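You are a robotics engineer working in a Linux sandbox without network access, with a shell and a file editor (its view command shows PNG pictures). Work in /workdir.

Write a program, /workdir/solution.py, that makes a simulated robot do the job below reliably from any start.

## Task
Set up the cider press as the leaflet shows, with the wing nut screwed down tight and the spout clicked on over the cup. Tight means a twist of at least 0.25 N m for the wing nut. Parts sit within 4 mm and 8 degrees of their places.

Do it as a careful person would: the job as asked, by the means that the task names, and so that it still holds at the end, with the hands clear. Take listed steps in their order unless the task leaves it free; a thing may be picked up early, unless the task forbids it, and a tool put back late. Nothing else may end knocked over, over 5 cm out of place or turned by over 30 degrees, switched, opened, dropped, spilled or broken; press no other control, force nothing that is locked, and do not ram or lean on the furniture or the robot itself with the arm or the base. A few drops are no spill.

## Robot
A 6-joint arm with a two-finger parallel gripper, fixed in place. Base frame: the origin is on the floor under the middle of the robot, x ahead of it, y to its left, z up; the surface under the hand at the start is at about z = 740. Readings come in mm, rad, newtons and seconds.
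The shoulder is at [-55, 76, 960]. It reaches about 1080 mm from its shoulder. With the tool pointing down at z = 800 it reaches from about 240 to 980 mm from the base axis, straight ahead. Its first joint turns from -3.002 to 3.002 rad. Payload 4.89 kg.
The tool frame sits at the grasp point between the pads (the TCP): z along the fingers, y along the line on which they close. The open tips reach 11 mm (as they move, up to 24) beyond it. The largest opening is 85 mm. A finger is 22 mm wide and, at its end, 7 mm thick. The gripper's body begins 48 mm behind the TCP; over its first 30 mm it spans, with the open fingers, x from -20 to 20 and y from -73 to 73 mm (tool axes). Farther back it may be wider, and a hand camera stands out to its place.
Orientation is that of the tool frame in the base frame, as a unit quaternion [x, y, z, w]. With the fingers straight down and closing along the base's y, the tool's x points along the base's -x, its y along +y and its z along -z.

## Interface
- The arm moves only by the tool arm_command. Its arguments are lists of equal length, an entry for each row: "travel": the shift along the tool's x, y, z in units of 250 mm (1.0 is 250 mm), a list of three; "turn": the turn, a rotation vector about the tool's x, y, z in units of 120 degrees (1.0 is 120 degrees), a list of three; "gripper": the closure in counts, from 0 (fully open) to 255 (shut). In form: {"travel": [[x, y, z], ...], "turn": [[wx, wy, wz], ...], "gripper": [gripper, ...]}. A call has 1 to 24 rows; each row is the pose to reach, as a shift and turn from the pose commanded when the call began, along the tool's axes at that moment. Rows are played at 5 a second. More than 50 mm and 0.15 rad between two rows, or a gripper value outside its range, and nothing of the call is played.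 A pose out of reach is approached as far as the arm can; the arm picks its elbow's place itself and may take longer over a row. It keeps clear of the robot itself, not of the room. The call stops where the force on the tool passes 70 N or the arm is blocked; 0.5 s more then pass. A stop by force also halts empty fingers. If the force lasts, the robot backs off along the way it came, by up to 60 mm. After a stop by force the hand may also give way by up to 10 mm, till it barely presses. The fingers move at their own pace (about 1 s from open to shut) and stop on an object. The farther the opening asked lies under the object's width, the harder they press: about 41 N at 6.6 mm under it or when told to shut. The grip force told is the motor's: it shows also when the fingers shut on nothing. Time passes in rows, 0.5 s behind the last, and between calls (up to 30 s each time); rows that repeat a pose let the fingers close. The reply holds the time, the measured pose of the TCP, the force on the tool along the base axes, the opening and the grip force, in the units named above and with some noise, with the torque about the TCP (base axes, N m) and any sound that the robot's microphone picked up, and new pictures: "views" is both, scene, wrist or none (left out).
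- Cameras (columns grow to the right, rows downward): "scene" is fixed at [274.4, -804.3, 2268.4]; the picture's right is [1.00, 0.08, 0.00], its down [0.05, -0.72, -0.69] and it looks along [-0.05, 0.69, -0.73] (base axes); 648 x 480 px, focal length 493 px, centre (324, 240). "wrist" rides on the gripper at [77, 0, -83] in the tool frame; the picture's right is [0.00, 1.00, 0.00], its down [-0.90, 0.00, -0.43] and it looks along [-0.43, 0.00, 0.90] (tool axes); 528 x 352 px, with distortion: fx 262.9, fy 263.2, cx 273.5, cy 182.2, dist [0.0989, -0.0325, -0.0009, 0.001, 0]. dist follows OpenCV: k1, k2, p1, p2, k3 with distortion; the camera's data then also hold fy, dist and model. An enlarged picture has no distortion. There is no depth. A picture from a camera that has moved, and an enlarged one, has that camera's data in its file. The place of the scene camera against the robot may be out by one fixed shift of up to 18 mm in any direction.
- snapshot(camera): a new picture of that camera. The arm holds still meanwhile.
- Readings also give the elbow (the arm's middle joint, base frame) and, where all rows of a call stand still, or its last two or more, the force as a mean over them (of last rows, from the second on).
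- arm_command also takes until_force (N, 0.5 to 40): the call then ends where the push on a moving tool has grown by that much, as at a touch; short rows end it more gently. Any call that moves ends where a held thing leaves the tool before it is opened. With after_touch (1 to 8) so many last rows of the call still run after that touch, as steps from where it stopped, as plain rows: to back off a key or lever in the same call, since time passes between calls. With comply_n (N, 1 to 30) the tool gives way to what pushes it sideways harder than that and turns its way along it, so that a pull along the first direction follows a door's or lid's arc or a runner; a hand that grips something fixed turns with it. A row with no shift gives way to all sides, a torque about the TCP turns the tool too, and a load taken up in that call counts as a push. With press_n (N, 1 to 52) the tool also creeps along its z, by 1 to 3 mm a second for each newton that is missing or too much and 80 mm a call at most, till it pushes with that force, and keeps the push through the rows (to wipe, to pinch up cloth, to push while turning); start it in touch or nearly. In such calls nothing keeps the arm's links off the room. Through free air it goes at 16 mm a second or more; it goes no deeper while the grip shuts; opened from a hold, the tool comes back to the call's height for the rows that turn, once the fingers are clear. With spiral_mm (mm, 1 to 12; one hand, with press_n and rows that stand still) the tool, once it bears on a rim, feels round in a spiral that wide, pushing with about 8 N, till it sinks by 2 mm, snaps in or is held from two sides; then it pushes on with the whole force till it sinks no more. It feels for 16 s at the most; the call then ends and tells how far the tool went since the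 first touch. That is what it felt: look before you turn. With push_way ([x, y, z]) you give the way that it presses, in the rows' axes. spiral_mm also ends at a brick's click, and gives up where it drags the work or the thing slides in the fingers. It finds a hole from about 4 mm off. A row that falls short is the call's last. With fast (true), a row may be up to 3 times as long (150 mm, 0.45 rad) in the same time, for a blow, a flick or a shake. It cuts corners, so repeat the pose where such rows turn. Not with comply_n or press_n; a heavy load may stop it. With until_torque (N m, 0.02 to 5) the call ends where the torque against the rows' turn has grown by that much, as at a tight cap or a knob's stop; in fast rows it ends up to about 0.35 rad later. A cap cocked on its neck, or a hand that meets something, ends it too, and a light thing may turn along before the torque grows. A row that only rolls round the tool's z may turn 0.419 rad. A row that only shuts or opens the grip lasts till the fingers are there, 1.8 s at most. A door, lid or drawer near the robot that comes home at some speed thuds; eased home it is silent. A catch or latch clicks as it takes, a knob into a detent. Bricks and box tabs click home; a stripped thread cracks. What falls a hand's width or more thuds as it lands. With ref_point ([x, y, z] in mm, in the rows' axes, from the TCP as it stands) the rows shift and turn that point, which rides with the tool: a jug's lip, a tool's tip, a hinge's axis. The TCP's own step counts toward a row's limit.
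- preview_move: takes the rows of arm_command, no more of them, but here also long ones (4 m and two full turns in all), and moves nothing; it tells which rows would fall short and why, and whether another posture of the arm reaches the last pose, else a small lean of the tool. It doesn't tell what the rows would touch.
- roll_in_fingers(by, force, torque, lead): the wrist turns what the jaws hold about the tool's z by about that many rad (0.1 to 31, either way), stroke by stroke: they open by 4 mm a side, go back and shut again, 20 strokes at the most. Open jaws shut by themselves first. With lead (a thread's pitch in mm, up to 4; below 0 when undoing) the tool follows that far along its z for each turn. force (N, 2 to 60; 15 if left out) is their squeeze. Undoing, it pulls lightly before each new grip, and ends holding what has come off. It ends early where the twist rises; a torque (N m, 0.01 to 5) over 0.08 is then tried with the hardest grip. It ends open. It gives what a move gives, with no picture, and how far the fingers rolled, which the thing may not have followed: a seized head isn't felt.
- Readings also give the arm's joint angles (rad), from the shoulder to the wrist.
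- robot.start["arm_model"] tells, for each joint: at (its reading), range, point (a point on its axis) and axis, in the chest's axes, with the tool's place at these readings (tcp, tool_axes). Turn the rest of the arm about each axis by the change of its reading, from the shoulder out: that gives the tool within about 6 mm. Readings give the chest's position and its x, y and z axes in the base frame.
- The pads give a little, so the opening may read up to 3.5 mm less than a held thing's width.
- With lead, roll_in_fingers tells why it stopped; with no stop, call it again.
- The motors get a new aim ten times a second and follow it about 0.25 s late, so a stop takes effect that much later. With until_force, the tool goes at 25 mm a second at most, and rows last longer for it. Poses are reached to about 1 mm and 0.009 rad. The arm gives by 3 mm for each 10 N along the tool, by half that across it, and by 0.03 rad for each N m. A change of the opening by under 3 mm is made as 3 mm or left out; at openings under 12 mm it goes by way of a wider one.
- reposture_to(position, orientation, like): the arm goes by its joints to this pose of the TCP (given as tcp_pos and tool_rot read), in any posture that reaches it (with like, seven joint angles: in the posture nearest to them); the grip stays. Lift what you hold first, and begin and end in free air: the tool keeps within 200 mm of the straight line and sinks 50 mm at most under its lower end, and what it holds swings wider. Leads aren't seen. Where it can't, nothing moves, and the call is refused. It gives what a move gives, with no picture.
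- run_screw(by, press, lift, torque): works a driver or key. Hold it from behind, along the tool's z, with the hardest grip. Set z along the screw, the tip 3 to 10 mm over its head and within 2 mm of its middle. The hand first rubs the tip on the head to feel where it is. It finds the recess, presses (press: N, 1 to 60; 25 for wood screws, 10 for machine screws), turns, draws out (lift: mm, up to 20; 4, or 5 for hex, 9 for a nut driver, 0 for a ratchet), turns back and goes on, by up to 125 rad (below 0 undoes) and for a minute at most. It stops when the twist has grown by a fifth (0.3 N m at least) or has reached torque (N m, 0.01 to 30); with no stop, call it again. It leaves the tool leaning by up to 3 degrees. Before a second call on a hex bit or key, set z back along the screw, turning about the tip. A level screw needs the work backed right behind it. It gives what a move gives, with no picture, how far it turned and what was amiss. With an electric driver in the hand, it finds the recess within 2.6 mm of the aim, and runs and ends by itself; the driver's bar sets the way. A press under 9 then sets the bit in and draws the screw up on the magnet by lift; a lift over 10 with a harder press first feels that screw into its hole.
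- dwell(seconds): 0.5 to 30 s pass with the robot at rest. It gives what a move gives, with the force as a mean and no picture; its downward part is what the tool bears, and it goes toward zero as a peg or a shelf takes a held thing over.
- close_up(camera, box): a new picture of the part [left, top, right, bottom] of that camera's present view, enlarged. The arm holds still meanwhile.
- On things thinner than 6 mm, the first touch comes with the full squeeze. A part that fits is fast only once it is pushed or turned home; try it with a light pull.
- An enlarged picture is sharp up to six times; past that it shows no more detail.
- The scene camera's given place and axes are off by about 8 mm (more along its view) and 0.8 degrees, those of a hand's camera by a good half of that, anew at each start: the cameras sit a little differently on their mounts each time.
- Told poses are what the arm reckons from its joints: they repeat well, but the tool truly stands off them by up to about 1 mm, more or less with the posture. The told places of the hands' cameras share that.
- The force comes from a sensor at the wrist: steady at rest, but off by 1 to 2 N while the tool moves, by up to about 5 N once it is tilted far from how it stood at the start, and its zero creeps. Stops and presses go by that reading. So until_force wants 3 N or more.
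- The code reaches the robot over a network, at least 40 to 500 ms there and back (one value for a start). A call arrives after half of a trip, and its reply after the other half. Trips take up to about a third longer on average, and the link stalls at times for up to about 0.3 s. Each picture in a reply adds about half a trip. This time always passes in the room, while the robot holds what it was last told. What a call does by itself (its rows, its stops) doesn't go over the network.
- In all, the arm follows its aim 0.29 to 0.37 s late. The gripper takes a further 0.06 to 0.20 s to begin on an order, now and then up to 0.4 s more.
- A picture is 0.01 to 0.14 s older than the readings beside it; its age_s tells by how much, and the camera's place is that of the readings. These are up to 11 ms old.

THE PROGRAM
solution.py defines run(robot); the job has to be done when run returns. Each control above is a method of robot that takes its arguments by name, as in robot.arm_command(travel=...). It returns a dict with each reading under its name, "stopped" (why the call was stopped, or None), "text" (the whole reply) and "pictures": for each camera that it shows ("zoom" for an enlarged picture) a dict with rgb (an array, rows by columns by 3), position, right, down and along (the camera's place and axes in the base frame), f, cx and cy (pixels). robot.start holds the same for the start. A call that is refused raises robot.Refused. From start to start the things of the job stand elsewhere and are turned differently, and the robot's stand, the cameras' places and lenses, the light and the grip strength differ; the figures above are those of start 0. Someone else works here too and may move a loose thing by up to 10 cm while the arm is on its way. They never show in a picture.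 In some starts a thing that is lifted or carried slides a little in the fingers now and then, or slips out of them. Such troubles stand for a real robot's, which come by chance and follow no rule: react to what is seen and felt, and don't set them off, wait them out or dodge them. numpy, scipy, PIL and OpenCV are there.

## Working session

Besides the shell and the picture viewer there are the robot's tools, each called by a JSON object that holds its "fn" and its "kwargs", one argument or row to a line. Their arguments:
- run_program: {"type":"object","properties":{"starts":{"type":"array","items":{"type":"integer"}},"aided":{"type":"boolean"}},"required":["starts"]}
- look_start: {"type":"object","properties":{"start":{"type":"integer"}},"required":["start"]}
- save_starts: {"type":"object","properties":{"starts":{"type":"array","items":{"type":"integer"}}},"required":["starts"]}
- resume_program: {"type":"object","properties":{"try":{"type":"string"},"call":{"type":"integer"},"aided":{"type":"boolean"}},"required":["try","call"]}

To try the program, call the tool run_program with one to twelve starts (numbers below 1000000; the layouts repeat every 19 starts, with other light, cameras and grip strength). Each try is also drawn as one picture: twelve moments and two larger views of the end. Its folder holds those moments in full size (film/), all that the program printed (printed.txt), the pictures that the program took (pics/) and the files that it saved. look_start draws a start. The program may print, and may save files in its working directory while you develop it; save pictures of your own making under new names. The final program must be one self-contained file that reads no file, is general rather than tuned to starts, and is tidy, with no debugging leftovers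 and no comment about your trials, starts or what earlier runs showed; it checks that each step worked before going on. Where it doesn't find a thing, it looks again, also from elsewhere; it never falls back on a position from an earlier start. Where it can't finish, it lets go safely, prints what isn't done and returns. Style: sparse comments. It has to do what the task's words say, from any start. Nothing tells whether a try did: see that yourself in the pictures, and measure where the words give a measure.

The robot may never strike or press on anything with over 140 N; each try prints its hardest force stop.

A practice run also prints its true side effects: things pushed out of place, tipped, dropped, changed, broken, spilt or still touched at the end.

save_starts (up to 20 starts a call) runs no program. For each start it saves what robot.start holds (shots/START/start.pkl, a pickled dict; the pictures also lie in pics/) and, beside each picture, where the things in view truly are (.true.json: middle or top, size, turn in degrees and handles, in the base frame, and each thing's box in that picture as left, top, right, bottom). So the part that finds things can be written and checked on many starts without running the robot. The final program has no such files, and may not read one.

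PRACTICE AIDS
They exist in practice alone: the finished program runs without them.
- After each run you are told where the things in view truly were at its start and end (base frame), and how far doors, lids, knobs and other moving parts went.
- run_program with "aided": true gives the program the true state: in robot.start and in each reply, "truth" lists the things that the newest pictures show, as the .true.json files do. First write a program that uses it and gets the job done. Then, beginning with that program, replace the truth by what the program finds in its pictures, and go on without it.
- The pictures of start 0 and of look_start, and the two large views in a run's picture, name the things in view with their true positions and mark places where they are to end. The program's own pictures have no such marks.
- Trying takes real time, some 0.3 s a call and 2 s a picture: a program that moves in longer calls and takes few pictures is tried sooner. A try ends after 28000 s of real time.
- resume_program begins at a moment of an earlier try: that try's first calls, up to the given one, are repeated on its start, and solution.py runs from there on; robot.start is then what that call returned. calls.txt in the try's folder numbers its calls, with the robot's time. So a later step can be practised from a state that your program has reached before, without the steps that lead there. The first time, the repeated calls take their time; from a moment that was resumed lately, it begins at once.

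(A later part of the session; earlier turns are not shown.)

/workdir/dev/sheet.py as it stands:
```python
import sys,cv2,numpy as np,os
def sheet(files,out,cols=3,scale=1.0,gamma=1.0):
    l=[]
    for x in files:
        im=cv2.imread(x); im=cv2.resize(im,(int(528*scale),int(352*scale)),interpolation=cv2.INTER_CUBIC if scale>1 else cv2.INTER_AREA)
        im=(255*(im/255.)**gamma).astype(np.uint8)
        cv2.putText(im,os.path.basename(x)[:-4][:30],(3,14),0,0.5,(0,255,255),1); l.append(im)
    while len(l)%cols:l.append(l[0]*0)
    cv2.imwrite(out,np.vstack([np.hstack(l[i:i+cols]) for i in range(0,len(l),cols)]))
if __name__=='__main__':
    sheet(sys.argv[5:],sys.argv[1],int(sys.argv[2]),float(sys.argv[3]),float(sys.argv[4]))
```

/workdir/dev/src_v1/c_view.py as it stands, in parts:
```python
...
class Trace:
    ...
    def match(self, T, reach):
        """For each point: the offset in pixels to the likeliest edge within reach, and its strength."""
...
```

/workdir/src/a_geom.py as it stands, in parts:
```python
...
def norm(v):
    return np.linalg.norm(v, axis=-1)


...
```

{"fn": "run_program", "kwargs": {
  "starts": [19,20,21,22,23,24,25,26,27,28,29,30]
}}

```text
start 19: the program ran to its end; ended at 507 s after 238 calls; force stops 0; side effects: cider block2 is still touched; picture: runs/024_start19/film.png
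truly, at the start (base frame, mm): cider press stand middle [614.0, 317.0, 852.0], turned -45.0 degrees; drain plate middle [421.0, 414.0, 756.0], turned -45.0 degrees; apple pulp basket middle [412.0, 582.0, 783.0], turned -45.0 degrees; half board middle [818.0, 228.0, 760.0], turned -45.0 degrees; half board middle [914.0, 132.0, 760.0], turned -45.0 degrees; press block middle [690.0, 163.0, 757.0], turned 45.0 degrees; press block middle [724.0, 129.0, 757.0], turned 45.0 degrees; press block middle [746.0, 50.0, 757.0], turned -24.0 degrees; press block middle [815.0, 142.0, 757.0], turned 147.0 degrees; pressure plate middle [872.0, 45.0, 756.0], turned -45.0 degrees; cider cup middle [552.0, 511.0, 766.0], turned 120.0 degrees; wing nut middle [822.0, -89.0, 754.0], turned -3.0 degrees; juice spout middle [269.0, 487.0, 758.0], turned 22.0 degrees
truly, at the end (base frame, mm): cider press stand middle [614.0, 317.0, 852.0], turned -45.0 degrees; drain plate middle [638.0, 342.0, 818.0], turned -45.0 degrees; apple pulp basket middle [639.0, 342.0, 849.0], turned -45.0 degrees; half board middle [660.0, 363.0, 885.0], turned -45.0 degrees; half board middle [618.0, 320.0, 885.0], turned 135.0 degrees; press block middle [690.0, 163.0, 757.0], turned 45.0 degrees; press block middle [622.0, 359.0, 902.0], turned 45.0 degrees; press block middle [618.0, 389.0, 1031.0], turned 136.0 degrees; press block middle [656.0, 325.0, 902.0], turned -135.0 degrees; pressure plate middle [872.0, 45.0, 756.0], turned -45.0 degrees; cider cup middle [552.0, 511.0, 766.0], turned 120.0 degrees; wing nut middle [822.0, -89.0, 754.0], turned -3.0 degrees; juice spout middle [269.0, 487.0, 758.0], turned 22.0 degrees; cider press leaflet middle [864.0, 571.0, 873.0], turned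 -34.0 degrees; painted tray middle [412.0, 504.0, 747.0], turned -45.0 degrees
Stopped: the arm could not get to where it had to be. Not done: block, block, pressure plate, wing nut, cup, spout
The hand is not clear: the arm could not get to where it had to be

start 20: the program ran to its end; ended at 1002 s after 497 calls; force stops 0; side effects: none; picture: runs/024_start20/film.png
truly, at the start (base frame, mm): cider press stand middle [649.0, 281.0, 852.0], turned -45.0 degrees; drain plate middle [423.0, 379.0, 756.0], turned -52.0 degrees; apple pulp basket middle [435.0, 547.0, 783.0], turned -52.0 degrees; half board middle [853.0, 193.0, 760.0], turned -45.0 degrees; half board middle [949.0, 97.0, 760.0], turned -45.0 degrees; press block middle [725.0, 127.0, 757.0], turned 45.0 degrees; press block middle [729.0, 84.0, 757.0], turned -132.0 degrees; press block middle [813.0, 81.0, 757.0], turned -152.0 degrees; press block middle [827.0, 25.0, 757.0], turned 45.0 degrees; pressure plate middle [907.0, 9.0, 756.0], turned -45.0 degrees; cider cup middle [544.0, 473.0, 766.0], turned 115.0 degrees; wing nut middle [708.0, -16.0, 754.0], turned -33.0 degrees; juice spout middle [352.0, 471.0, 758.0], turned -135.0 degrees; painted tray middle [426.0, 470.0, 747.0], turned -52.0 degrees; painted tray middle [837.0, 80.0, 747.0], turned -45.0 degrees
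truly, at the end (base frame, mm): cider press stand middle [649.0, 281.0, 852.0], turned -45.0 degrees; drain plate middle [673.0, 306.0, 818.0], turned -53.0 degrees; apple pulp basket middle [673.0, 306.0, 849.0], turned -45.0 degrees; half board middle [695.0, 327.0, 885.0], turned -45.0 degrees; half board middle [652.0, 284.0, 885.0], turned 135.0 degrees; press block middle [656.0, 288.0, 916.0], turned -45.0 degrees; press block middle [690.0, 322.0, 916.0], turned -44.0 degrees; press block middle [690.0, 289.0, 902.0], turned -135.0 degrees; press block middle [657.0, 322.0, 902.0], turned 45.0 degrees; pressure plate middle [673.0, 305.0, 937.0], turned 45.0 degrees; cider cup middle [586.0, 219.0, 774.0], turned 84.0 degrees; wing nut middle [673.0, 305.0, 961.0], turned -15.0 degrees; juice spout middle [604.0, 236.0, 816.0], turned -45.0 degrees; painted tray middle [837.0, 80.0, 747.0], turned -45.0 degrees; painted tray middle [426.0, 470.0, 747.0], turned -52.0 degrees; cider press leaflet middle [891.0, 499.0, 873.0], turned -44.0 degrees
The cider press is set up.

start 21: the program ran to its end; ended at 1018 s after 494 calls; force stops 0; side effects: none; picture: runs/024_start21/film.png
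truly, at the start (base frame, mm): cider press stand middle [649.0, 352.0, 852.0], turned -45.0 degrees; drain plate middle [456.0, 449.0, 756.0], turned -45.0 degrees; apple pulp basket middle [448.0, 617.0, 783.0], turned -45.0 degrees; half board middle [853.0, 263.0, 760.0], turned -45.0 degrees; half board middle [949.0, 167.0, 760.0], turned -45.0 degrees; press block middle [725.0, 198.0, 757.0], turned 45.0 degrees; press block middle [759.0, 164.0, 757.0], turned 45.0 degrees; press block middle [968.0, 37.0, 751.0], turned 33.0 degrees; press block middle [835.0, 115.0, 757.0], turned 56.0 degrees; pressure plate middle [907.0, 80.0, 756.0], turned -45.0 degrees; cider cup middle [564.0, 529.0, 766.0], turned -45.0 degrees; wing nut middle [815.0, -56.0, 756.0], turned -160.0 degrees; juice spout middle [370.0, 553.0, 758.0], turned 132.0 degrees; painted tray middle [448.0, 540.0, 747.0], turned -45.0 degrees
truly, at the end (base frame, mm): cider press stand middle [649.0, 352.0, 852.0], turned -45.0 degrees; drain plate middle [673.0, 377.0, 818.0], turned -74.0 degrees; apple pulp basket middle [673.0, 376.0, 849.0], turned -45.0 degrees; half board middle [695.0, 397.0, 885.0], turned -45.0 degrees; half board middle [652.0, 354.0, 885.0], turned 135.0 degrees; press block middle [657.0, 393.0, 902.0], turned 45.0 degrees; press block middle [691.0, 393.0, 916.0], turned 135.0 degrees; press block middle [657.0, 359.0, 916.0], turned 135.0 degrees; press block middle [691.0, 359.0, 902.0], turned -135.0 degrees; pressure plate middle [674.0, 376.0, 937.0], turned 45.0 degrees; cider cup middle [586.0, 289.0, 774.0], turned -90.0 degrees; wing nut middle [673.0, 376.0, 961.0], turned -178.0 degrees; juice spout middle [604.0, 307.0, 816.0], turned -45.0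 degrees; painted tray middle [448.0, 540.0, 747.0], turned -45.0 degrees; painted tray middle [837.0, 151.0, 747.0], turned -45.0 degrees
The cider press is set up.

start 22: the program ran to its end; ended at 1219 s after 575 calls; force stops 0; side effects: none; picture: runs/024_start22/film.png
truly, at the start (base frame, mm): cider press stand middle [755.0, 246.0, 852.0], turned -45.0 degrees; drain plate middle [562.0, 343.0, 756.0], turned -45.0 degrees; apple pulp basket middle [554.0, 511.0, 783.0], turned -45.0 degrees; half board middle [959.0, 157.0, 760.0], turned -45.0 degrees; half board middle [1055.0, 61.0, 760.0], turned -45.0 degrees; press block middle [832.0, 92.0, 757.0], turned 45.0 degrees; press block middle [866.0, 58.0, 757.0], turned 45.0 degrees; press block middle [899.0, 24.0, 757.0], turned 45.0 degrees; press block middle [933.0, -10.0, 757.0], turned 45.0 degrees; pressure plate middle [1013.0, -26.0, 756.0], turned -45.0 degrees; cider cup middle [670.0, 423.0, 766.0], turned -45.0 degrees; wing nut middle [899.0, -127.0, 757.0], turned -11.0 degrees; juice spout middle [435.0, 473.0, 758.0], turned 145.0 degrees; painted tray middle [554.0, 433.0, 747.0], turned -45.0 degrees
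truly, at the end (base frame, mm): cider press stand middle [755.0, 246.0, 852.0], turned -45.0 degrees; drain plate middle [780.0, 271.0, 818.0], turned -62.0 degrees; apple pulp basket middle [780.0, 271.0, 849.0], turned -45.0 degrees; half board middle [758.0, 250.0, 885.0], turned 135.0 degrees; half board middle [802.0, 292.0, 885.0], turned -46.0 degrees; press block middle [762.0, 288.0, 902.0], turned 45.0 degrees; press block middle [796.0, 287.0, 916.0], turned -45.0 degrees; press block middle [762.0, 254.0, 916.0], turned 135.0 degrees; press block middle [796.0, 254.0, 902.0], turned 45.0 degrees; pressure plate middle [780.0, 271.0, 937.0], turned 0.0 degrees; cider cup middle [692.0, 183.0, 774.0], turned -79.0 degrees; wing nut middle [779.0, 270.0, 961.0], turned 165.0 degrees; juice spout middle [710.0, 201.0, 816.0], turned -45.0 degrees; painted tray middle [554.0, 433.0, 747.0], turned -45.0 degrees; painted tray middle [943.0, 45.0, 747.0], turned -45.0 degrees
[107 p26] PLAN ASIDE half board 0.78 1099 (np.float64(18.15), 2)
[111 p27] PLAN ASIDE half board 0.78 1097 (np.float64(18.15), 2)
[132 p31] EXAMINED half board [-218.  -99.   20.] 1 0.77
[228 p48] SLIP block [142. -47. 259.]
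[245 p54] EXAMINED block [134. -94.  23.] 89 0.71
[246 p54] PLAN ASIDE block 3.24 2284 (np.float64(82.3), 15)
[251 p55] PLAN ASIDE block 3.29 2338 (np.float64(82.3), 16)
[274 p59] EXAMINED block [-220.  -97.   17.] 1 0.8
The cider press is set up.

start 23: the program ran to its end; ended at 1015 s after 526 calls; force stops 0; side effects: none; picture: runs/024_start23/film.png
truly, at the start (base frame, mm): cider press stand middle [614.0, 317.0, 852.0], turned -45.0 degrees; drain plate middle [404.0, 413.0, 756.0], turned -41.0 degrees; apple pulp basket middle [385.0, 581.0, 783.0], turned -41.0 degrees; half board middle [818.0, 228.0, 760.0], turned -45.0 degrees; half board middle [914.0, 132.0, 760.0], turned -45.0 degrees; press block middle [689.0, 175.0, 757.0], turned -137.0 degrees; press block middle [703.0, 106.0, 757.0], turned -120.0 degrees; press block middle [817.0, -8.0, 757.0], turned 103.0 degrees; press block middle [792.0, 61.0, 757.0], turned 45.0 degrees; pressure plate middle [872.0, 45.0, 756.0], turned -45.0 degrees; cider cup middle [491.0, 504.0, 766.0], turned -41.0 degrees; wing nut middle [713.0, -34.0, 754.0], turned 4.0 degrees; juice spout middle [331.0, 490.0, 758.0], turned -180.0 degrees; painted tray middle [801.0, 115.0, 747.0], turned -45.0 degrees
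truly, at the end (base frame, mm): cider press stand middle [614.0, 317.0, 852.0], turned -45.0 degrees; drain plate middle [638.0, 340.0, 818.0], turned -26.0 degrees; apple pulp basket middle [638.0, 340.0, 849.0], turned -45.0 degrees; half board middle [659.0, 362.0, 885.0], turned -45.0 degrees; half board middle [616.0, 319.0, 885.0], turned 135.0 degrees; press block middle [621.0, 324.0, 916.0], turned 134.0 degrees; press block middle [656.0, 358.0, 916.0], turned 135.0 degrees; press block middle [655.0, 324.0, 902.0], turned -136.0 degrees; press block middle [621.0, 358.0, 902.0], turned 45.0 degrees; pressure plate middle [638.0, 341.0, 937.0], turned -121.0 degrees; cider cup middle [551.0, 253.0, 774.0], turned -38.0 degrees; wing nut middle [638.0, 341.0, 961.0], turned -39.0 degrees; juice spout middle [568.0, 271.0, 816.0], turned -45.0 degrees; painted tray middle [801.0, 115.0, 747.0], turned -45.0 degrees; painted tray middle [389.0, 503.0, 747.0], turned -41.0 degrees
[462 p89] SLIP spout [-322. -111.  132.]
[479 p95] EXAMINED spout [-322. -111.   17.] 1 0.66
The cider press is set up.

start 24: the program ran to its end; ended at 1097 s after 506 calls; force stops 0; side effects: none; picture: runs/024_start24/film.png
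truly, at the start (base frame, mm): cider press stand middle [684.0, 175.0, 852.0], turned -45.0 degrees; drain plate middle [471.0, 254.0, 756.0], turned -45.0 degrees; apple pulp basket middle [463.0, 422.0, 783.0], turned -45.0 degrees; half board middle [888.0, 87.0, 760.0], turned -45.0 degrees; half board middle [985.0, -9.0, 760.0], turned -45.0 degrees; press block middle [761.0, 21.0, 757.0], turned 45.0 degrees; press block middle [795.0, -13.0, 757.0], turned 45.0 degrees; press block middle [904.0, -239.0, 751.0], turned -136.0 degrees; press block middle [893.0, -13.0, 757.0], turned 131.0 degrees; pressure plate middle [943.0, -97.0, 756.0], turned -45.0 degrees; cider cup middle [585.0, 364.0, 766.0], turned 117.0 degrees; wing nut middle [989.0, -153.0, 754.0], turned 48.0 degrees; juice spout middle [359.0, 327.0, 758.0], turned -92.0 degrees; painted tray middle [463.0, 345.0, 747.0], turned -45.0 degrees; painted tray middle [872.0, -26.0, 747.0], turned -45.0 degrees
truly, at the end (base frame, mm): cider press stand middle [684.0, 176.0, 852.0], turned -45.0 degrees; drain plate middle [709.0, 199.0, 818.0], turned -127.0 degrees; apple pulp basket middle [709.0, 200.0, 849.0], turned -45.0 degrees; half board middle [687.0, 179.0, 885.0], turned 135.0 degrees; half board middle [731.0, 222.0, 885.0], turned -46.0 degrees; press block middle [692.0, 217.0, 902.0], turned 44.0 degrees; press block middle [727.0, 216.0, 916.0], turned 134.0 degrees; press block middle [692.0, 183.0, 916.0], turned -46.0 degrees; press block middle [726.0, 182.0, 902.0], turned -136.0 degrees; pressure plate middle [709.0, 199.0, 937.0], turned 43.0 degrees; cider cup middle [621.0, 112.0, 774.0], turned 117.0 degrees; wing nut middle [709.0, 200.0, 961.0], turned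 142.0 degrees; juice spout middle [639.0, 130.0, 816.0], turned -45.0 degrees; painted tray middle [463.0, 345.0, 747.0], turned -45.0 degrees; painted tray middle [872.0, -26.0, 747.0], turned -45.0 degrees
[36 p16] EXAMINED drain plate [-213. -101.   16.] 1 0.69
The cider press is set up.

start 25: the program ran to its end; ended at 1393 s after 605 calls; force stops 0; side effects: none; picture: runs/024_start25/film.png
truly, at the start (base frame, mm): cider press stand middle [614.0, 175.0, 852.0], turned -45.0 degrees; drain plate middle [421.0, 272.0, 756.0], turned -45.0 degrees; apple pulp basket middle [412.0, 441.0, 783.0], turned -45.0 degrees; half board middle [818.0, 87.0, 760.0], turned -45.0 degrees; half board middle [914.0, -9.0, 760.0], turned -45.0 degrees; press block middle [690.0, 21.0, 757.0], turned 45.0 degrees; press block middle [724.0, -13.0, 757.0], turned 45.0 degrees; press block middle [744.0, -90.0, 757.0], turned -133.0 degrees; press block middle [997.0, -72.0, 751.0], turned -126.0 degrees; pressure plate middle [872.0, -97.0, 756.0], turned -45.0 degrees; cider cup middle [529.0, 352.0, 766.0], turned -45.0 degrees; wing nut middle [757.0, -198.0, 754.0], turned -28.0 degrees; juice spout middle [257.0, 368.0, 758.0], turned -152.0 degrees; painted tray middle [801.0, -26.0, 747.0], turned -45.0 degrees
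truly, at the end (base frame, mm): cider press stand middle [614.0, 175.0, 852.0], turned -45.0 degrees; drain plate middle [638.0, 199.0, 818.0], turned -90.0 degrees; apple pulp basket middle [639.0, 199.0, 849.0], turned -45.0 degrees; half board middle [660.0, 220.0, 885.0], turned -45.0 degrees; half board middle [618.0, 177.0, 885.0], turned 135.0 degrees; press block middle [622.0, 216.0, 902.0], turned -136.0 degrees; press block middle [656.0, 216.0, 916.0], turned -45.0 degrees; press block middle [656.0, 182.0, 902.0], turned 45.0 degrees; press block middle [622.0, 182.0, 916.0], turned -45.0 degrees; pressure plate middle [639.0, 199.0, 937.0], turned 45.0 degrees; cider cup middle [551.0, 112.0, 774.0], turned 18.0 degrees; wing nut middle [638.0, 199.0, 961.0], turned -30.0 degrees; juice spout middle [568.0, 130.0, 816.0], turned -45.0 degrees; painted tray middle [801.0, -26.0, 747.0], turned -45.0 degrees; painted tray middle [412.0, 362.0, 747.0], turned -45.0 degrees
[64 p18] SLIP basket [-297.   10.  286.]
[80 p24] EXAMINED basket [-225.  -27.   43.] 0 0.65
[211 p52] EXAMINED block [178. -63.  16.] 0 0.78
[251 p59] SLIP block [210. -89. 152.]
[268 p65] EXAMINED block [188. -88.  14.] 90 0.79
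[269 p65] PLAN ASIDE block 2.86 1269 (np.float64(82.3), 10)
[272 p66] PLAN ASIDE block 2.88 1434 (np.float64(82.3), 10)
[294 p70] EXAMINED block [213. -97.  16.] 0 0.77
[533 p109] EXAMINED cup [-195.   62.   26.] 0 0.79
The cider press is set up.

start 26: the program ran to its end; ended at 1169 s after 581 calls; force stops 0; side effects: none; picture: runs/024_start26/film.png
truly, at the start (base frame, mm): cider press stand middle [578.0, 282.0, 852.0], turned -45.0 degrees; drain plate middle [385.0, 378.0, 756.0], turned -45.0 degrees; apple pulp basket middle [377.0, 547.0, 783.0], turned -45.0 degrees; half board middle [782.0, 193.0, 760.0], turned -45.0 degrees; half board middle [845.0, 104.0, 760.0], turned 23.0 degrees; press block middle [655.0, 127.0, 757.0], turned 45.0 degrees; press block middle [689.0, 93.0, 757.0], turned 45.0 degrees; press block middle [723.0, 60.0, 757.0], turned 45.0 degrees; press block middle [647.0, -19.0, 751.0], turned -45.0 degrees; pressure plate middle [785.0, -32.0, 756.0], turned 135.0 degrees; cider cup middle [493.0, 458.0, 766.0], turned -45.0 degrees; wing nut middle [781.0, -138.0, 757.0], turned -63.0 degrees; juice spout middle [265.0, 435.0, 758.0], turned -11.0 degrees; painted tray middle [377.0, 469.0, 747.0], turned -45.0 degrees
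truly, at the end (base frame, mm): cider press stand middle [579.0, 281.0, 852.0], turned -45.0 degrees; drain plate middle [602.0, 305.0, 818.0], turned -75.0 degrees; apple pulp basket middle [603.0, 305.0, 849.0], turned -45.0 degrees; half board middle [625.0, 326.0, 885.0], turned -45.0 degrees; half board middle [581.0, 283.0, 885.0], turned 135.0 degrees; press block middle [586.0, 322.0, 902.0], turned 44.0 degrees; press block middle [620.0, 321.0, 916.0], turned -46.0 degrees; press block middle [620.0, 287.0, 902.0], turned 44.0 degrees; press block middle [585.0, 288.0, 916.0], turned 134.0 degrees; pressure plate middle [602.0, 305.0, 937.0], turned -136.0 degrees; cider cup middle [515.0, 218.0, 774.0], turned -60.0 degrees; wing nut middle [603.0, 306.0, 961.0], turned -25.0 degrees; juice spout middle [533.0, 236.0, 816.0], turned -45.0 degrees; painted tray middle [766.0, 80.0, 747.0], turned -45.0 degrees; painted tray middle [377.0, 469.0, 747.0], turned -45.0 degrees
[102 p27] EXAMINED half board [215. -14.  21.] 0 0.71
[237 p52] PLAN ASIDE block 0.93 1069 (np.float64(82.3), 0)
[240 p53] PLAN ASIDE block 0.93 1051 (np.float64(82.3), 0)
[261 p57] EXAMINED block [212. -47.  16.] 1 0.74
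[364 p89] EXAMINED wing nut [ 440. -189.   17.] 13 0.75
The cider press is set up.

start 27: the program ran to its end; ended at 993 s after 491 calls; force stops 0; side effects: none; picture: runs/024_start27/film.png
truly, at the start (base frame, mm): cider press stand middle [578.0, 211.0, 852.0], turned -45.0 degrees; drain plate middle [385.0, 308.0, 756.0], turned -45.0 degrees; apple pulp basket middle [377.0, 476.0, 783.0], turned -45.0 degrees; half board middle [782.0, 122.0, 760.0], turned -45.0 degrees; half board middle [879.0, 26.0, 760.0], turned -45.0 degrees; press block middle [655.0, 57.0, 757.0], turned 45.0 degrees; press block middle [689.0, 23.0, 757.0], turned 45.0 degrees; press block middle [758.0, 8.0, 757.0], turned 37.0 degrees; press block middle [757.0, -45.0, 757.0], turned 45.0 degrees; pressure plate middle [837.0, -62.0, 756.0], turned -45.0 degrees; cider cup middle [494.0, 387.0, 766.0], turned -45.0 degrees; wing nut middle [743.0, -181.0, 754.0], turned -66.0 degrees; juice spout middle [290.0, 419.0, 758.0], turned -115.0 degrees; painted tray middle [377.0, 398.0, 747.0], turned -45.0 degrees
truly, at the end (base frame, mm): cider press stand middle [578.0, 211.0, 852.0], turned -45.0 degrees; drain plate middle [602.0, 235.0, 818.0], turned 44.0 degrees; apple pulp basket middle [602.0, 235.0, 849.0], turned -45.0 degrees; half board middle [623.0, 256.0, 885.0], turned -45.0 degrees; half board middle [580.0, 213.0, 885.0], turned 135.0 degrees; press block middle [585.0, 219.0, 916.0], turned -46.0 degrees; press block middle [619.0, 218.0, 902.0], turned -136.0 degrees; press block middle [619.0, 252.0, 916.0], turned -46.0 degrees; press block middle [585.0, 253.0, 902.0], turned -136.0 degrees; pressure plate middle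 [602.0, 235.0, 937.0], turned -121.0 degrees; cider cup middle [514.0, 148.0, 774.0], turned -45.0 degrees; wing nut middle [602.0, 235.0, 961.0], turned -38.0 degrees; juice spout middle [533.0, 165.0, 816.0], turned -45.0 degrees; painted tray middle [377.0, 398.0, 747.0], turned -45.0 degrees; painted tray middle [766.0, 9.0, 747.0], turned -45.0 degrees
The cider press is set up.

start 28: the program ran to its end; ended at 988 s after 483 calls; force stops 0; side effects: none; picture: runs/024_start28/film.png
truly, at the start (base frame, mm): cider press stand middle [578.0, 352.0, 852.0], turned -45.0 degrees; drain plate middle [385.0, 449.0, 756.0], turned -45.0 degrees; apple pulp basket middle [377.0, 617.0, 783.0], turned -45.0 degrees; half board middle [782.0, 264.0, 760.0], turned -45.0 degrees; half board middle [879.0, 167.0, 760.0], turned -45.0 degrees; press block middle [655.0, 198.0, 757.0], turned 45.0 degrees; press block middle [689.0, 164.0, 757.0], turned 45.0 degrees; press block middle [723.0, 130.0, 757.0], turned 45.0 degrees; press block middle [757.0, 96.0, 757.0], turned 45.0 degrees; pressure plate middle [836.0, 80.0, 756.0], turned -45.0 degrees; cider cup middle [493.0, 529.0, 766.0], turned -45.0 degrees; wing nut middle [803.0, -48.0, 757.0], turned 125.0 degrees; juice spout middle [311.0, 511.0, 758.0], turned -76.0 degrees; painted tray middle [766.0, 151.0, 747.0], turned -45.0 degrees
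truly, at the end (base frame, mm): cider press stand middle [578.0, 352.0, 852.0], turned -45.0 degrees; drain plate middle [603.0, 376.0, 818.0], turned -45.0 degrees; apple pulp basket middle [603.0, 377.0, 849.0], turned -45.0 degrees; half board middle [624.0, 398.0, 885.0], turned -45.0 degrees; half board middle [582.0, 355.0, 885.0], turned 135.0 degrees; press block middle [620.0, 360.0, 902.0], turned 45.0 degrees; press block middle [586.0, 360.0, 916.0], turned 135.0 degrees; press block middle [586.0, 394.0, 902.0], turned 45.0 degrees; press block middle [620.0, 394.0, 916.0], turned -44.0 degrees; pressure plate middle [603.0, 377.0, 937.0], turned 45.0 degrees; cider cup middle [515.0, 289.0, 774.0], turned -90.0 degrees; wing nut middle [602.0, 376.0, 961.0], turned -180.0 degrees; juice spout middle [533.0, 307.0, 816.0], turned -45.0 degrees; painted tray middle [766.0, 151.0, 747.0], turned -45.0 degrees; painted tray middle [377.0, 540.0, 747.0], turned -45.0 degrees
The cider press is set up.

start 29: the program ran to its end; ended at 1018 s after 521 calls; force stops 0; side effects: none; picture: runs/024_start29/film.png
truly, at the start (base frame, mm): cider press stand middle [614.0, 387.0, 852.0], turned -45.0 degrees; drain plate middle [421.0, 484.0, 756.0], turned -45.0 degrees; apple pulp basket middle [412.0, 653.0, 783.0], turned -45.0 degrees; half board middle [818.0, 299.0, 760.0], turned -45.0 degrees; half board middle [914.0, 203.0, 760.0], turned -45.0 degrees; press block middle [690.0, 233.0, 757.0], turned 45.0 degrees; press block middle [699.0, 177.0, 757.0], turned 48.0 degrees; press block middle [720.0, 41.0, 751.0], turned -35.0 degrees; press block middle [792.0, 132.0, 757.0], turned 45.0 degrees; pressure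 plate middle [872.0, 115.0, 756.0], turned -45.0 degrees; cider cup middle [529.0, 564.0, 766.0], turned -45.0 degrees; wing nut middle [809.0, -26.0, 754.0], turned -55.0 degrees; juice spout middle [324.0, 553.0, 758.0], turned -50.0 degrees; painted tray middle [412.0, 575.0, 747.0], turned -45.0 degrees
truly, at the end (base frame, mm): cider press stand middle [614.0, 388.0, 852.0], turned -45.0 degrees; drain plate middle [639.0, 412.0, 818.0], turned -45.0 degrees; apple pulp basket middle [638.0, 412.0, 849.0], turned -45.0 degrees; half board middle [660.0, 433.0, 885.0], turned -45.0 degrees; half board middle [617.0, 390.0, 885.0], turned 135.0 degrees; press block middle [621.0, 429.0, 902.0], turned 45.0 degrees; press block middle [622.0, 395.0, 916.0], turned 135.0 degrees; press block middle [655.0, 395.0, 902.0], turned 45.0 degrees; press block middle [656.0, 429.0, 916.0], turned -45.0 degrees; pressure plate middle [639.0, 412.0, 937.0], turned 45.0 degrees; cider cup middle [551.0, 325.0, 774.0], turned -90.0 degrees; wing nut middle [638.0, 412.0, 961.0], turned -1.0 degrees; juice spout middle [568.0, 342.0, 816.0], turned -45.0 degrees; painted tray middle [801.0, 186.0, 747.0], turned -45.0 degrees; painted tray middle [412.0, 575.0, 747.0], turned -45.0 degrees
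[125 p30] SLIP half board [186. -15. 263.]
[141 p36] EXAMINED half board [208. -12.  21.] 1 0.71
The cider press is set up.

start 30: the program ran to its end; ended at 1362 s after 660 calls; force stops 0; side effects: none; picture: runs/024_start30/film.png
truly, at the start (base frame, mm): cider press stand middle [649.0, 282.0, 852.0], turned -45.0 degrees; drain plate middle [456.0, 378.0, 756.0], turned -45.0 degrees; apple pulp basket middle [447.0, 547.0, 783.0], turned -45.0 degrees; half board middle [853.0, 193.0, 760.0], turned -45.0 degrees; half board middle [949.0, 97.0, 760.0], turned -45.0 degrees; press block middle [725.0, 127.0, 757.0], turned 45.0 degrees; press block middle [636.0, 71.0, 751.0], turned 119.0 degrees; press block middle [806.0, 71.0, 757.0], turned -146.0 degrees; press block middle [827.0, 26.0, 757.0], turned 45.0 degrees; pressure plate middle [907.0, 9.0, 756.0], turned -45.0 degrees; cider cup middle [564.0, 458.0, 766.0], turned -45.0 degrees; wing nut middle [837.0, -66.0, 760.0], turned -155.0 degrees; juice spout middle [314.0, 496.0, 758.0], turned -46.0 degrees; painted tray middle [448.0, 469.0, 747.0], turned -45.0 degrees
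truly, at the end (base frame, mm): cider press stand middle [649.0, 282.0, 852.0], turned -45.0 degrees; drain plate middle [673.0, 306.0, 818.0], turned -45.0 degrees; apple pulp basket middle [673.0, 307.0, 849.0], turned -45.0 degrees; half board middle [694.0, 328.0, 885.0], turned -45.0 degrees; half board middle [651.0, 284.0, 885.0], turned 135.0 degrees; press block middle [690.0, 323.0, 916.0], turned -44.0 degrees; press block middle [657.0, 288.0, 916.0], turned -44.0 degrees; press block middle [690.0, 289.0, 902.0], turned -134.0 degrees; press block middle [657.0, 323.0, 902.0], turned 45.0 degrees; pressure plate middle [674.0, 306.0, 937.0], turned 33.0 degrees; cider cup middle [586.0, 219.0, 774.0], turned -75.0 degrees; wing nut middle [673.0, 306.0, 961.0], turned -15.0 degrees; juice spout middle [604.0, 236.0, 816.0], turned -45.0 degrees; painted tray middle [448.0, 469.0, 747.0], turned -45.0 degrees; painted tray middle [836.0, 80.0, 747.0], turned -45.0 degrees
[175 p40] SLIP block [308. -88.  54.]
[191 p46] EXAMINED block [308. -88.  17.] 1 0.77
[287 p63] SLIP pressure plate [375. -43. 247.]
[305 p69] EXAMINED pressure plate [375. -42.  16.] 0 0.77
[346 p76] SLIP wing nut [127. -49. 263.]
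[422 p110] EXAMINED wing nut [  92. -200.   13.] 91 0.6
[423 p110] PLAN ASIDE wing nut 1.98 933 (np.float64(74.4), 3)
[426 p111] PLAN ASIDE wing nut 1.9 900 (np.float64(74.4), 1)
[451 p115] EXAMINED wing nut [ 273. -100.   20.] 1 0.73
The cider press is set up.
```

```bash
cd /workdir/runs/024_start19; tail -12 notes.txt; tail -16 log.txt | cut -c1-900; tail -8 calls.txt
```

```text
[214 p49] off [ 3.   -2.64 10.23] [-10.7  -14.09  -1.01]
[216 p50] held [-14.73   1.1    9.04] [ -1.12 -16.11   0.8 ] [0.44 0.48 0.49]
[217 p51] stand [ 0.3  -0.3   0.16] -0.11 0.56
[217 p51] off [ 5.78 -4.74 16.13] [-11.14 -11.69   0.24]
[219 p52] held [-17.6    0.65   0.06] [ -0.68 -16.83   1.29] [0.32 0.49 0.45]
[220 p53] stand [0.25 0.04 0.38] -0.11 0.57
[220 p53] off [ 8.41 -7.81 13.32] [-12.19 -11.78   0.44]
[222 p54] held [-11.11   0.43  -1.16] [ -1.11 -11.6    1.16] [0.27 0.36 0.38]
[223 p55] stand [0.34 0.17 0.06] 0.08 0.52
[223 p55] off [ 4.12 -3.28  9.72] [-8.48 -7.9   1.11]
[228 p57] spot stand [639.26 342.19 740.6 ] -45.08 0.71
[235 p60] measured stand [0.25 0.05 0.07] -45.12 0.6
[231] arm_command {}
   clock: 490.6 | tcp_pos: [620.2, 337.4, 1107.7] | tool_rot: [0.383, 0.924, 0.002, 0.001] | force: [-0.6, 0.5, -0.9] | moment: [-0.06, -0.08, 0.0] | gripper_width: 18.0 | grip_force: 32.0 | joint angles: [0.335, 0.354, 0.0, 1.241, 1.599, 1.569, 1.122] | elbow: [197.2, 54.9, 1358.9] | joints allow a turn about the tool's z of: [1.92, -4.189] | chest position: [0.0, 0.0, 959.9] | chest axes: [[1.0, 0.0, 0.0], [0.0, 1.0, 0.0], [0.0, 0.0, 1.0]]
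[232] close_up {'camera': 'wrist', 'box': [144.80594504787288, 46.63755973050999, 371.16252512641427, 197.5419464495376]}
   2.37 times; it has an f, cx and cy of its own
[233] arm_command {}
   clock: 495.0 | tcp_pos: [628.7, 331.4, 1107.5] | tool_rot: [-0.416, 0.91, 0.0, 0.002] | force: [-0.4, 0.2, -0.3] | moment: [-0.03, -0.06, -0.01] | gripper_width: 18.0 | grip_force: 31.5 | joint angles: [0.323, 0.365, 0.0, 1.225, 1.593, 1.571, -0.534] | elbow: [201.9, 55.0, 1356.8] | joints allow a turn about the tool's z of: [3.491, -2.443] | chest position: [0.0, 0.0, 959.9] | chest axes: [[1.0, 0.0, 0.0], [0.0, 1.0, 0.0], [0.0, 0.0, 1.0]]
[234] arm_command {}
   clock: 498.7 | tcp_pos: [636.7, 326.1, 1107.5] | tool_rot: [0.923, -0.384, 0.001, 0.0] | force: [-0.7, 0.3, -0.3] | moment: [-0.06, -0.11, 0.0] | gripper_width: 18.0 | grip_force: 31.4 | joint angles: [0.312, 0.377, 0.0, 1.208, 1.587, 1.573, -2.044] | elbow: [207.0, 54.9, 1354.9] | joints allow a turn about the tool's z of: [5.061, -0.873] | chest position: [0.0, 0.0, 959.9] | chest axes: [[1.0, 0.0, 0.0], [0.0, 1.0, 0.0], [0.0, 0.0, 1.0]]
[235] close_up {'camera': 'wrist', 'box': [171.90411580546441, 47.20636476108092, 397.52341683886704, 197.6192321166827]}
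   2.38 times; it has an f, cx and cy of its own
[236] arm_command {}
   clock: 502.9 | tcp_pos: [619.3, 386.9, 1058.8] | tool_rot: [0.766, -0.305, 0.532, 0.195] | force: [0.8, 1.5, -1.6] | moment: [-0.1, -0.05, -0.19] | gripper_width: 18.0 | grip_force: 31.7 | joint angles: [0.738, 0.543, 0.0, 1.576, 2.381, 2.761, -1.824] | elbow: [217.9, 153.0, 1324.1] | out of reach, approached as far as the arm can: row 13 (row 13: the arm would meet the robot's body; short by 6.0 mm and 0.087 rad) | joints allow a turn about the tool's z of: [4.887, -1.222] | chest position: [0.0, 0.0, 959.9] | chest axes: [[1.0, 0.0, 0.0], [0.0, 1.0, 0.0], [0.0, 0.0, 1.0]]
[237] arm_command {'until_force': 6}
   clock: 505.6 | tcp_pos: [619.2, 386.8, 1074.0] | tool_rot: [0.766, -0.304, 0.532, 0.194] | force: [0.8, 2.3, -2.0] | moment: [-0.17, -0.1, -0.28] | gripper_width: 18.0 | grip_force: 31.7 | joint angles: [0.738, 0.525, 0.0, 1.56, 2.347, 2.761, -1.826] | elbow: [212.9, 149.0, 1327.9] | joints allow a turn about the tool's z of: [4.887, -1.222] | chest position: [0.0, 0.0, 959.9] | chest axes: [[1.0, 0.0, 0.0], [0.0, 1.0, 0.0], [0.0, 0.0, 1.0]]
[238] arm_command {}
   clock: 507.1 | tcp_pos: [619.2, 386.9, 1073.9] | tool_rot: [0.766, -0.304, 0.532, 0.194] | force: [0.6, 2.3, -2.0] | moment: [-0.18, -0.1, -0.26] | gripper_width: 18.0 | grip_force: 31.7 | joint angles: [0.738, 0.525, 0.0, 1.56, 2.347, 2.761, -1.826] | elbow: [212.9, 149.0, 1327.9] | out of reach, approached as far as the arm can: row 3 (row 3: the arm would meet the robot's body; short by 16.0 mm and 0.122 rad) | joints allow a turn about the tool's z of: [4.887, -1.222] | chest position: [0.0, 0.0, 959.9] | chest axes: [[1.0, 0.0, 0.0], [0.0, 1.0, 0.0], [0.0, 0.0, 1.0]]
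231 490.6 s arm_command
232 490.8 s close_up
233 495.0 s arm_command
234 498.7 s arm_command
235 498.9 s close_up
236 502.9 s arm_command
237 505.6 s arm_command
238 507.1 s arm_command
```

View /workdir/runs/024_start19/film.png

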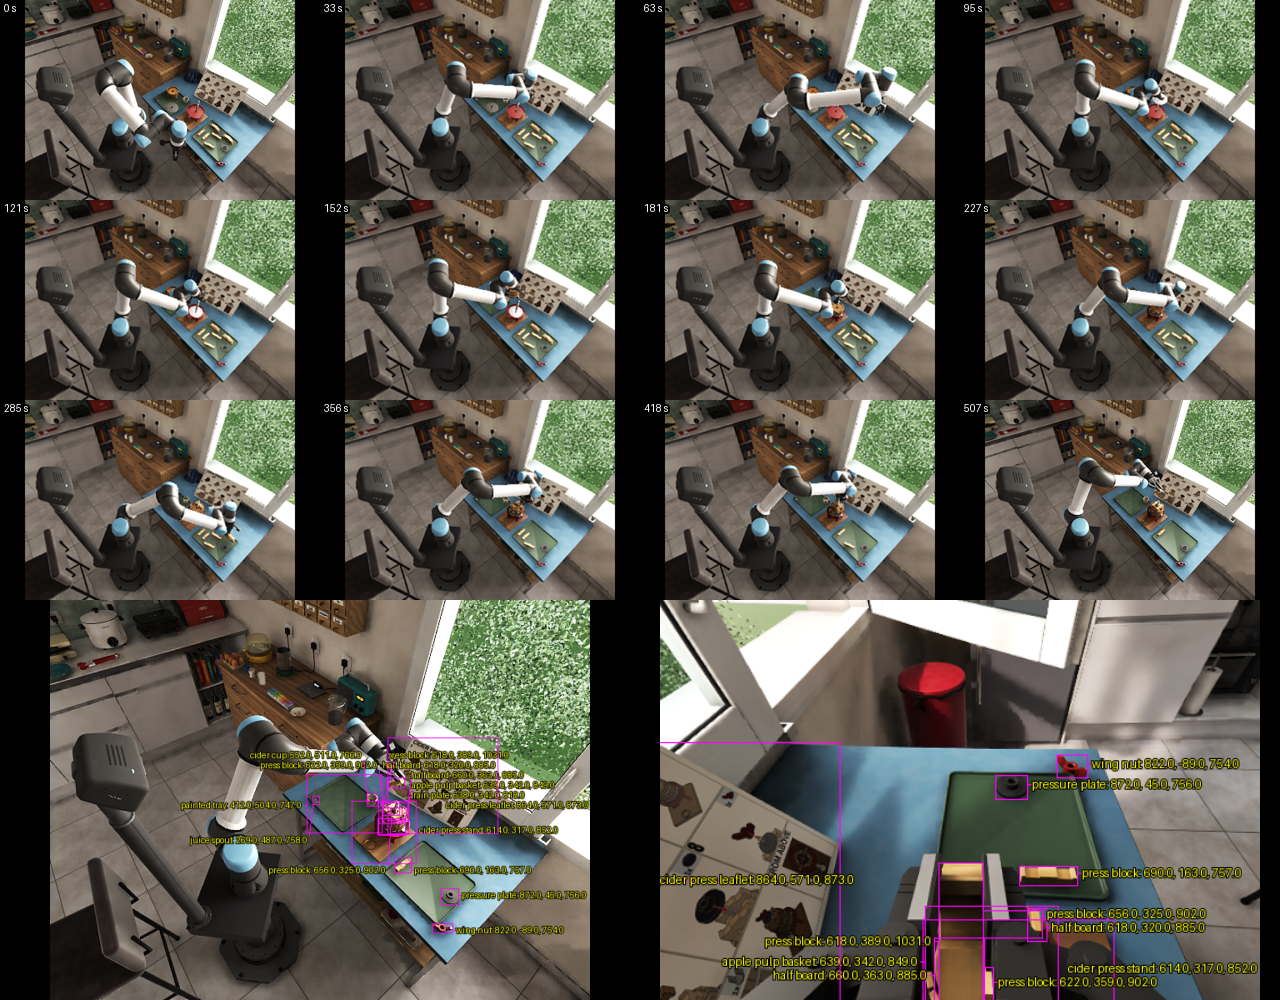

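```bash
cd /workdir/runs/024_start19; grep -n -A14 "CHECKPOINT s6" notes.txt | cut -c1-200; tail -22 notes.txt | head -12; python3 /workdir/dev/sheet.py /tmp/s.png 3 0.8 0.9 fit_046.jpg fit_048.jpg fit_050.jpg fit_052.jpg fit_054.jpg fit_047.jpg; grep -A1 -E "^\[(20[0-9]|21[0-9])\] arm" log.txt | grep -o -E "^\[[0-9]+\].*|force: [^|]*\| moment: [^|]*\| gripper_width: [^|]*\| grip_force: [^|]*" | paste - - | cut -c1-200
```

```text
139:[197 p45] CHECKPOINT s6
140-[198 p45] plan block 0.57
141-[201 p46] refit block 0.9 0.92 1.29 0.79 [0.45 0.54 0.06]
142-[201 p46] plan block 0.45
143-[203 p47] refit block 0.93 0.94 1.13 0.33 [-0.14  0.16 -0.08]
144-[203 p47] refit block 0.9 0.91 1.24 0.38 [ 0.03 -0.03  0.  ]
145-[208 p47] gripped 18.0 31.2 [-0.8 -0.6  0.6] [-0.26 -0.19 -0.21]
146-[209 p47] lifted 18.0 31.5 [-0.7 -0.8 -0.3] [ 0.11 -0.12 -0.06]
147-[213 p48] held [-6.52  0.53  8.89] [ -2.13 -17.35  -1.79] [0.36 0.33 0.43]
148-[214 p49] stand [ 0.14 -0.63 -0.43] -0.08 0.55
149-[214 p49] off [ 3.   -2.64 10.23] [-10.7  -14.09  -1.01]
150-[216 p50] held [-14.73   1.1    9.04] [ -1.12 -16.11   0.8 ] [0.44 0.48 0.49]
151-[217 p51] stand [ 0.3  -0.3   0.16] -0.11 0.56
152-[217 p51] off [ 5.78 -4.74 16.13] [-11.14 -11.69   0.24]
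153-[219 p52] held [-17.6    0.65   0.06] [ -0.68 -16.83   1.29] [0.32 0.49 0.45]
[197 p45] CHECKPOINT s6
[198 p45] plan block 0.57
[201 p46] refit block 0.9 0.92 1.29 0.79 [0.45 0.54 0.06]
[201 p46] plan block 0.45
[203 p47] refit block 0.93 0.94 1.13 0.33 [-0.14  0.16 -0.08]
[203 p47] refit block 0.9 0.91 1.24 0.38 [ 0.03 -0.03  0.  ]
[208 p47] gripped 18.0 31.2 [-0.8 -0.6  0.6] [-0.26 -0.19 -0.21]
[209 p47] lifted 18.0 31.5 [-0.7 -0.8 -0.3] [ 0.11 -0.12 -0.06]
[213 p48] held [-6.52  0.53  8.89] [ -2.13 -17.35  -1.79] [0.36 0.33 0.43]
[214 p49] stand [ 0.14 -0.63 -0.43] -0.08 0.55
[214 p49] off [ 3.   -2.64 10.23] [-10.7  -14.09  -1.01]
[216 p50] held [-14.73   1.1    9.04] [ -1.12 -16.11   0.8 ] [0.44 0.48 0.49]
[200] arm_command {'until_force': 10}	force: [-0.33, -0.62, -0.04] | moment: [0.06, -0.05, -0.01] | gripper_width: 84.7 | grip_force: 0.0 
[202] arm_command {'until_force': 8}	force: [-0.6, -1.1, 0.6] | moment: [0.13, -0.13, -0.05] | gripper_width: 84.7 | grip_force: 0.0 
[204] arm_command {}	force: [-0.67, -1.02, 0.27] | moment: [0.11, -0.16, -0.05] | gripper_width: 29.9 | grip_force: 0.0 
[205] arm_command {}	force: [-0.6, -0.9, 0.2] | moment: [0.11, -0.12, -0.05] | gripper_width: 29.9 | grip_force: 0.0 
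[206] arm_command {'until_force': 6}	force: [-0.6, -0.9, 0.2] | moment: [0.11, -0.12, -0.04] | gripper_width: 29.9 | grip_force: 0.0 
[207] arm_command {'until_force': 5}	force: [-0.6, -0.4, 0.2] | moment: [0.05, -0.14, -0.03] | gripper_width: 29.9 | grip_force: 0.0 
[208] arm_command {}	force: [-0.8, -0.46, 0.48] | moment: [0.06, -0.15, -0.03] | gripper_width: 18.0 | grip_force: 31.2 
[209] arm_command {}	force: [-0.7, -0.8, -0.3] | moment: [0.11, -0.12, -0.06] | gripper_width: 18.0 | grip_force: 31.5 
[210] arm_command {}	force: [-0.3, -0.2, 0.1] | moment: [0.04, -0.05, 0.03] | gripper_width: 18.0 | grip_force: 31.6 
[211] arm_command {}	force: [0.4, 1.0, 0.1] | moment: [-0.1, 0.07, -0.04] | gripper_width: 18.0 | grip_force: 31.4 
[212] arm_command {'until_force': 10}	force: [0.49, 1.24, -0.12] | moment: [-0.15, 0.07, -0.05] | gripper_width: 18.0 | grip_force: 31.5 
[215] arm_command {}	force: [0.7, 1.9, -0.7] | moment: [-0.19, 0.08, -0.14] | gripper_width: 18.0 | grip_force: 31.6 
[218] arm_command {}	force: [1.1, 2.0, -1.1] | moment: [-0.17, 0.06, -0.23] | gripper_width: 18.0 | grip_force: 31.6 
```

View /tmp/s.png

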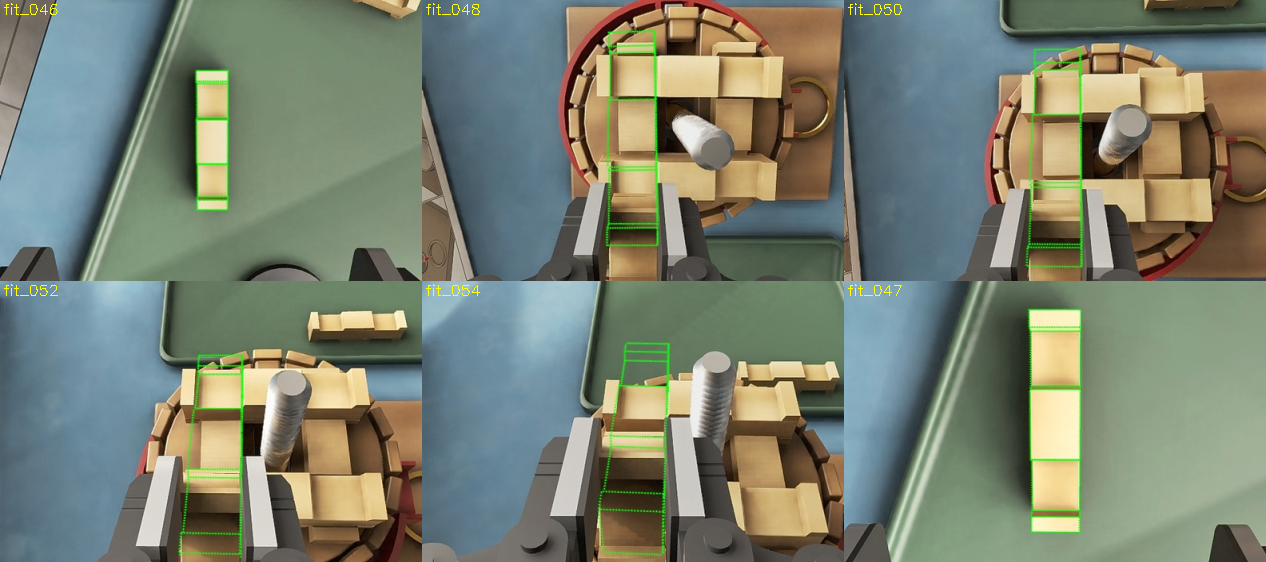

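```bash
cd /workdir; cat > dev/heldstats.py <<'E'
import sys,glob,re,numpy as np,collections
D=collections.defaultdict(list)
for pat in sys.argv[1:]:
  for f in sorted(glob.glob(f'/workdir/runs/{pat}*/notes.txt')):
    kind=None;first=True
    for l in open(f):
        m=re.match(r'\[(\d+) p(\d+)\] (.*)',l)
        if not m: continue
        t=m.group(3)
        if t.startswith('plan '): kind=' '.join(t.split()[1:-1]); first=True
        if t.startswith('held '):
            v=[float(x) for x in re.findall(r'-?\d+\.?\d*',t)]
            D[kind].append((max(v[6:9]),np.linalg.norm(v[:3]),np.linalg.norm(v[3:6]),first,f.split('/')[-2],m.group(2),v)); first=False
for k,L in D.items():
    a=np.array([x[:3] for x in L])
    print(k,len(L),'score',np.percentile(a[:,0],[0,5,50]).round(2),'shift',np.percentile(a[:,1],[50,95,100]).round(1),'turn',np.percentile(a[:,2],[50,95,100]).round(1))
    for x in L:
        if x[0]<np.median(a[:,0])-0.15 or x[1]>3.5 or x[2]>6: print('    ',x[4],x[5],x[3],x[6])
E
python3 dev/heldstats.py 019 023 024
```

```text
drain plate 28 score [0.66 0.69 0.75] shift [0.4 0.8 3.8] turn [0.4 1.  1.2]
     024_start22 14 True [2.21, 0.31, 3.13, 0.44, 0.94, 0.67, 0.74, 0.75, 0.75]
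basket 52 score [0.42 0.44 0.51] shift [ 1.5  5.6 10.5] turn [0.8 2.7 3.9]
     019_start1 18 True [-0.5, -3.14, 3.44, 2.59, -0.61, -0.38, 0.49, 0.49, 0.49]
     019_start12 18 True [0.39, -2.81, 2.6, 1.99, -1.0, -0.65, 0.49, 0.49, 0.49]
     019_start16 18 True [5.07, -5.34, 7.5, 3.38, 0.56, -1.92, 0.41, 0.51, 0.49]
     019_start17 18 True [-0.09, -3.1, 2.53, 2.04, -0.56, -0.85, 0.53, 0.53, 0.53]
     019_start3 18 True [0.35, -3.78, 3.36, 2.53, -0.47, -0.82, 0.48, 0.46, 0.46]
     023_start12 18 True [-0.22, -2.66, 2.42, 1.98, -0.59, -0.46, 0.51, 0.51, 0.51]
     024_start19 19 True [2.94, -2.62, 4.93, 1.99, -0.01, -0.67, 0.55, 0.56, 0.56]
     024_start25 27 True [0.15, -3.27, 2.72, 2.34, -0.37, -0.98, 0.53, 0.53, 0.53]
     024_start28 19 True [0.28, -2.75, 2.16, 2.02, 0.07, -0.74, 0.53, 0.51, 0.51]
     024_start30 19 True [4.27, -4.04, 6.93, 2.78, 0.35, -1.21, 0.41, 0.51, 0.52]
half board 64 score [0.61 0.67 0.77] shift [0.5 2.4 4. ] turn [0.5 3.4 5.9]
     019_start13 23 True [-3.3, 0.05, 2.29, 0.04, -5.94, -0.14, 0.76, 0.77, 0.78]
     019_start9 25 True [-0.22, 0.31, 0.24, -0.56, -0.48, 0.17, 0.61, 0.61, 0.61]
block 118 score [0.38 0.61 0.77] shift [ 0.6  3.  17.6] turn [ 0.6  4.  17.6]
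     019_start9 37 True [0.42, -0.17, -0.26, 0.68, 0.19, 0.12, 0.6, 0.61, 0.6]
     019_start9 42 True [-1.27, -0.05, 0.84, 0.01, -1.94, 0.19, 0.6, 0.6, 0.56]
     023_start9 59 True [-0.69, -0.12, 0.8, 0.65, -1.63, 0.2, 0.59, 0.59, 0.6]
     024_start19 48 True [-6.52, 0.53, 8.89, -2.13, -17.35, -1.79, 0.36, 0.33, 0.43]
     024_start19 50 False [-14.73, 1.1, 9.04, -1.12, -16.11, 0.8, 0.44, 0.48, 0.49]
     024_start19 52 False [-17.6, 0.65, 0.06, -0.68, -16.83, 1.29, 0.32, 0.49, 0.45]
     024_start19 54 False [-11.11, 0.43, -1.16, -1.11, -11.6, 1.16, 0.27, 0.36, 0.38]
pressure plate 25 score [0.69 0.71 0.8 ] shift [0.4 0.6 0.7] turn [0.4 0.7 0.8]
wing nut 29 score [0.78 0.82 0.85] shift [0.7 2.6 3. ] turn [0.5 4.6 6. ]
cup 24 score [0.72 0.73 0.78] shift [0.6 0.9 1. ] turn [0.3 0.7 0.7]
spout 24 score [0.77 0.77 0.82] shift [0.8 3.1 3.8] turn [1.  1.6 2.3]
     019_start11 94 True [-0.91, -0.16, 3.71, -0.1, -0.92, 0.04, 0.79, 0.82, 0.81]
```

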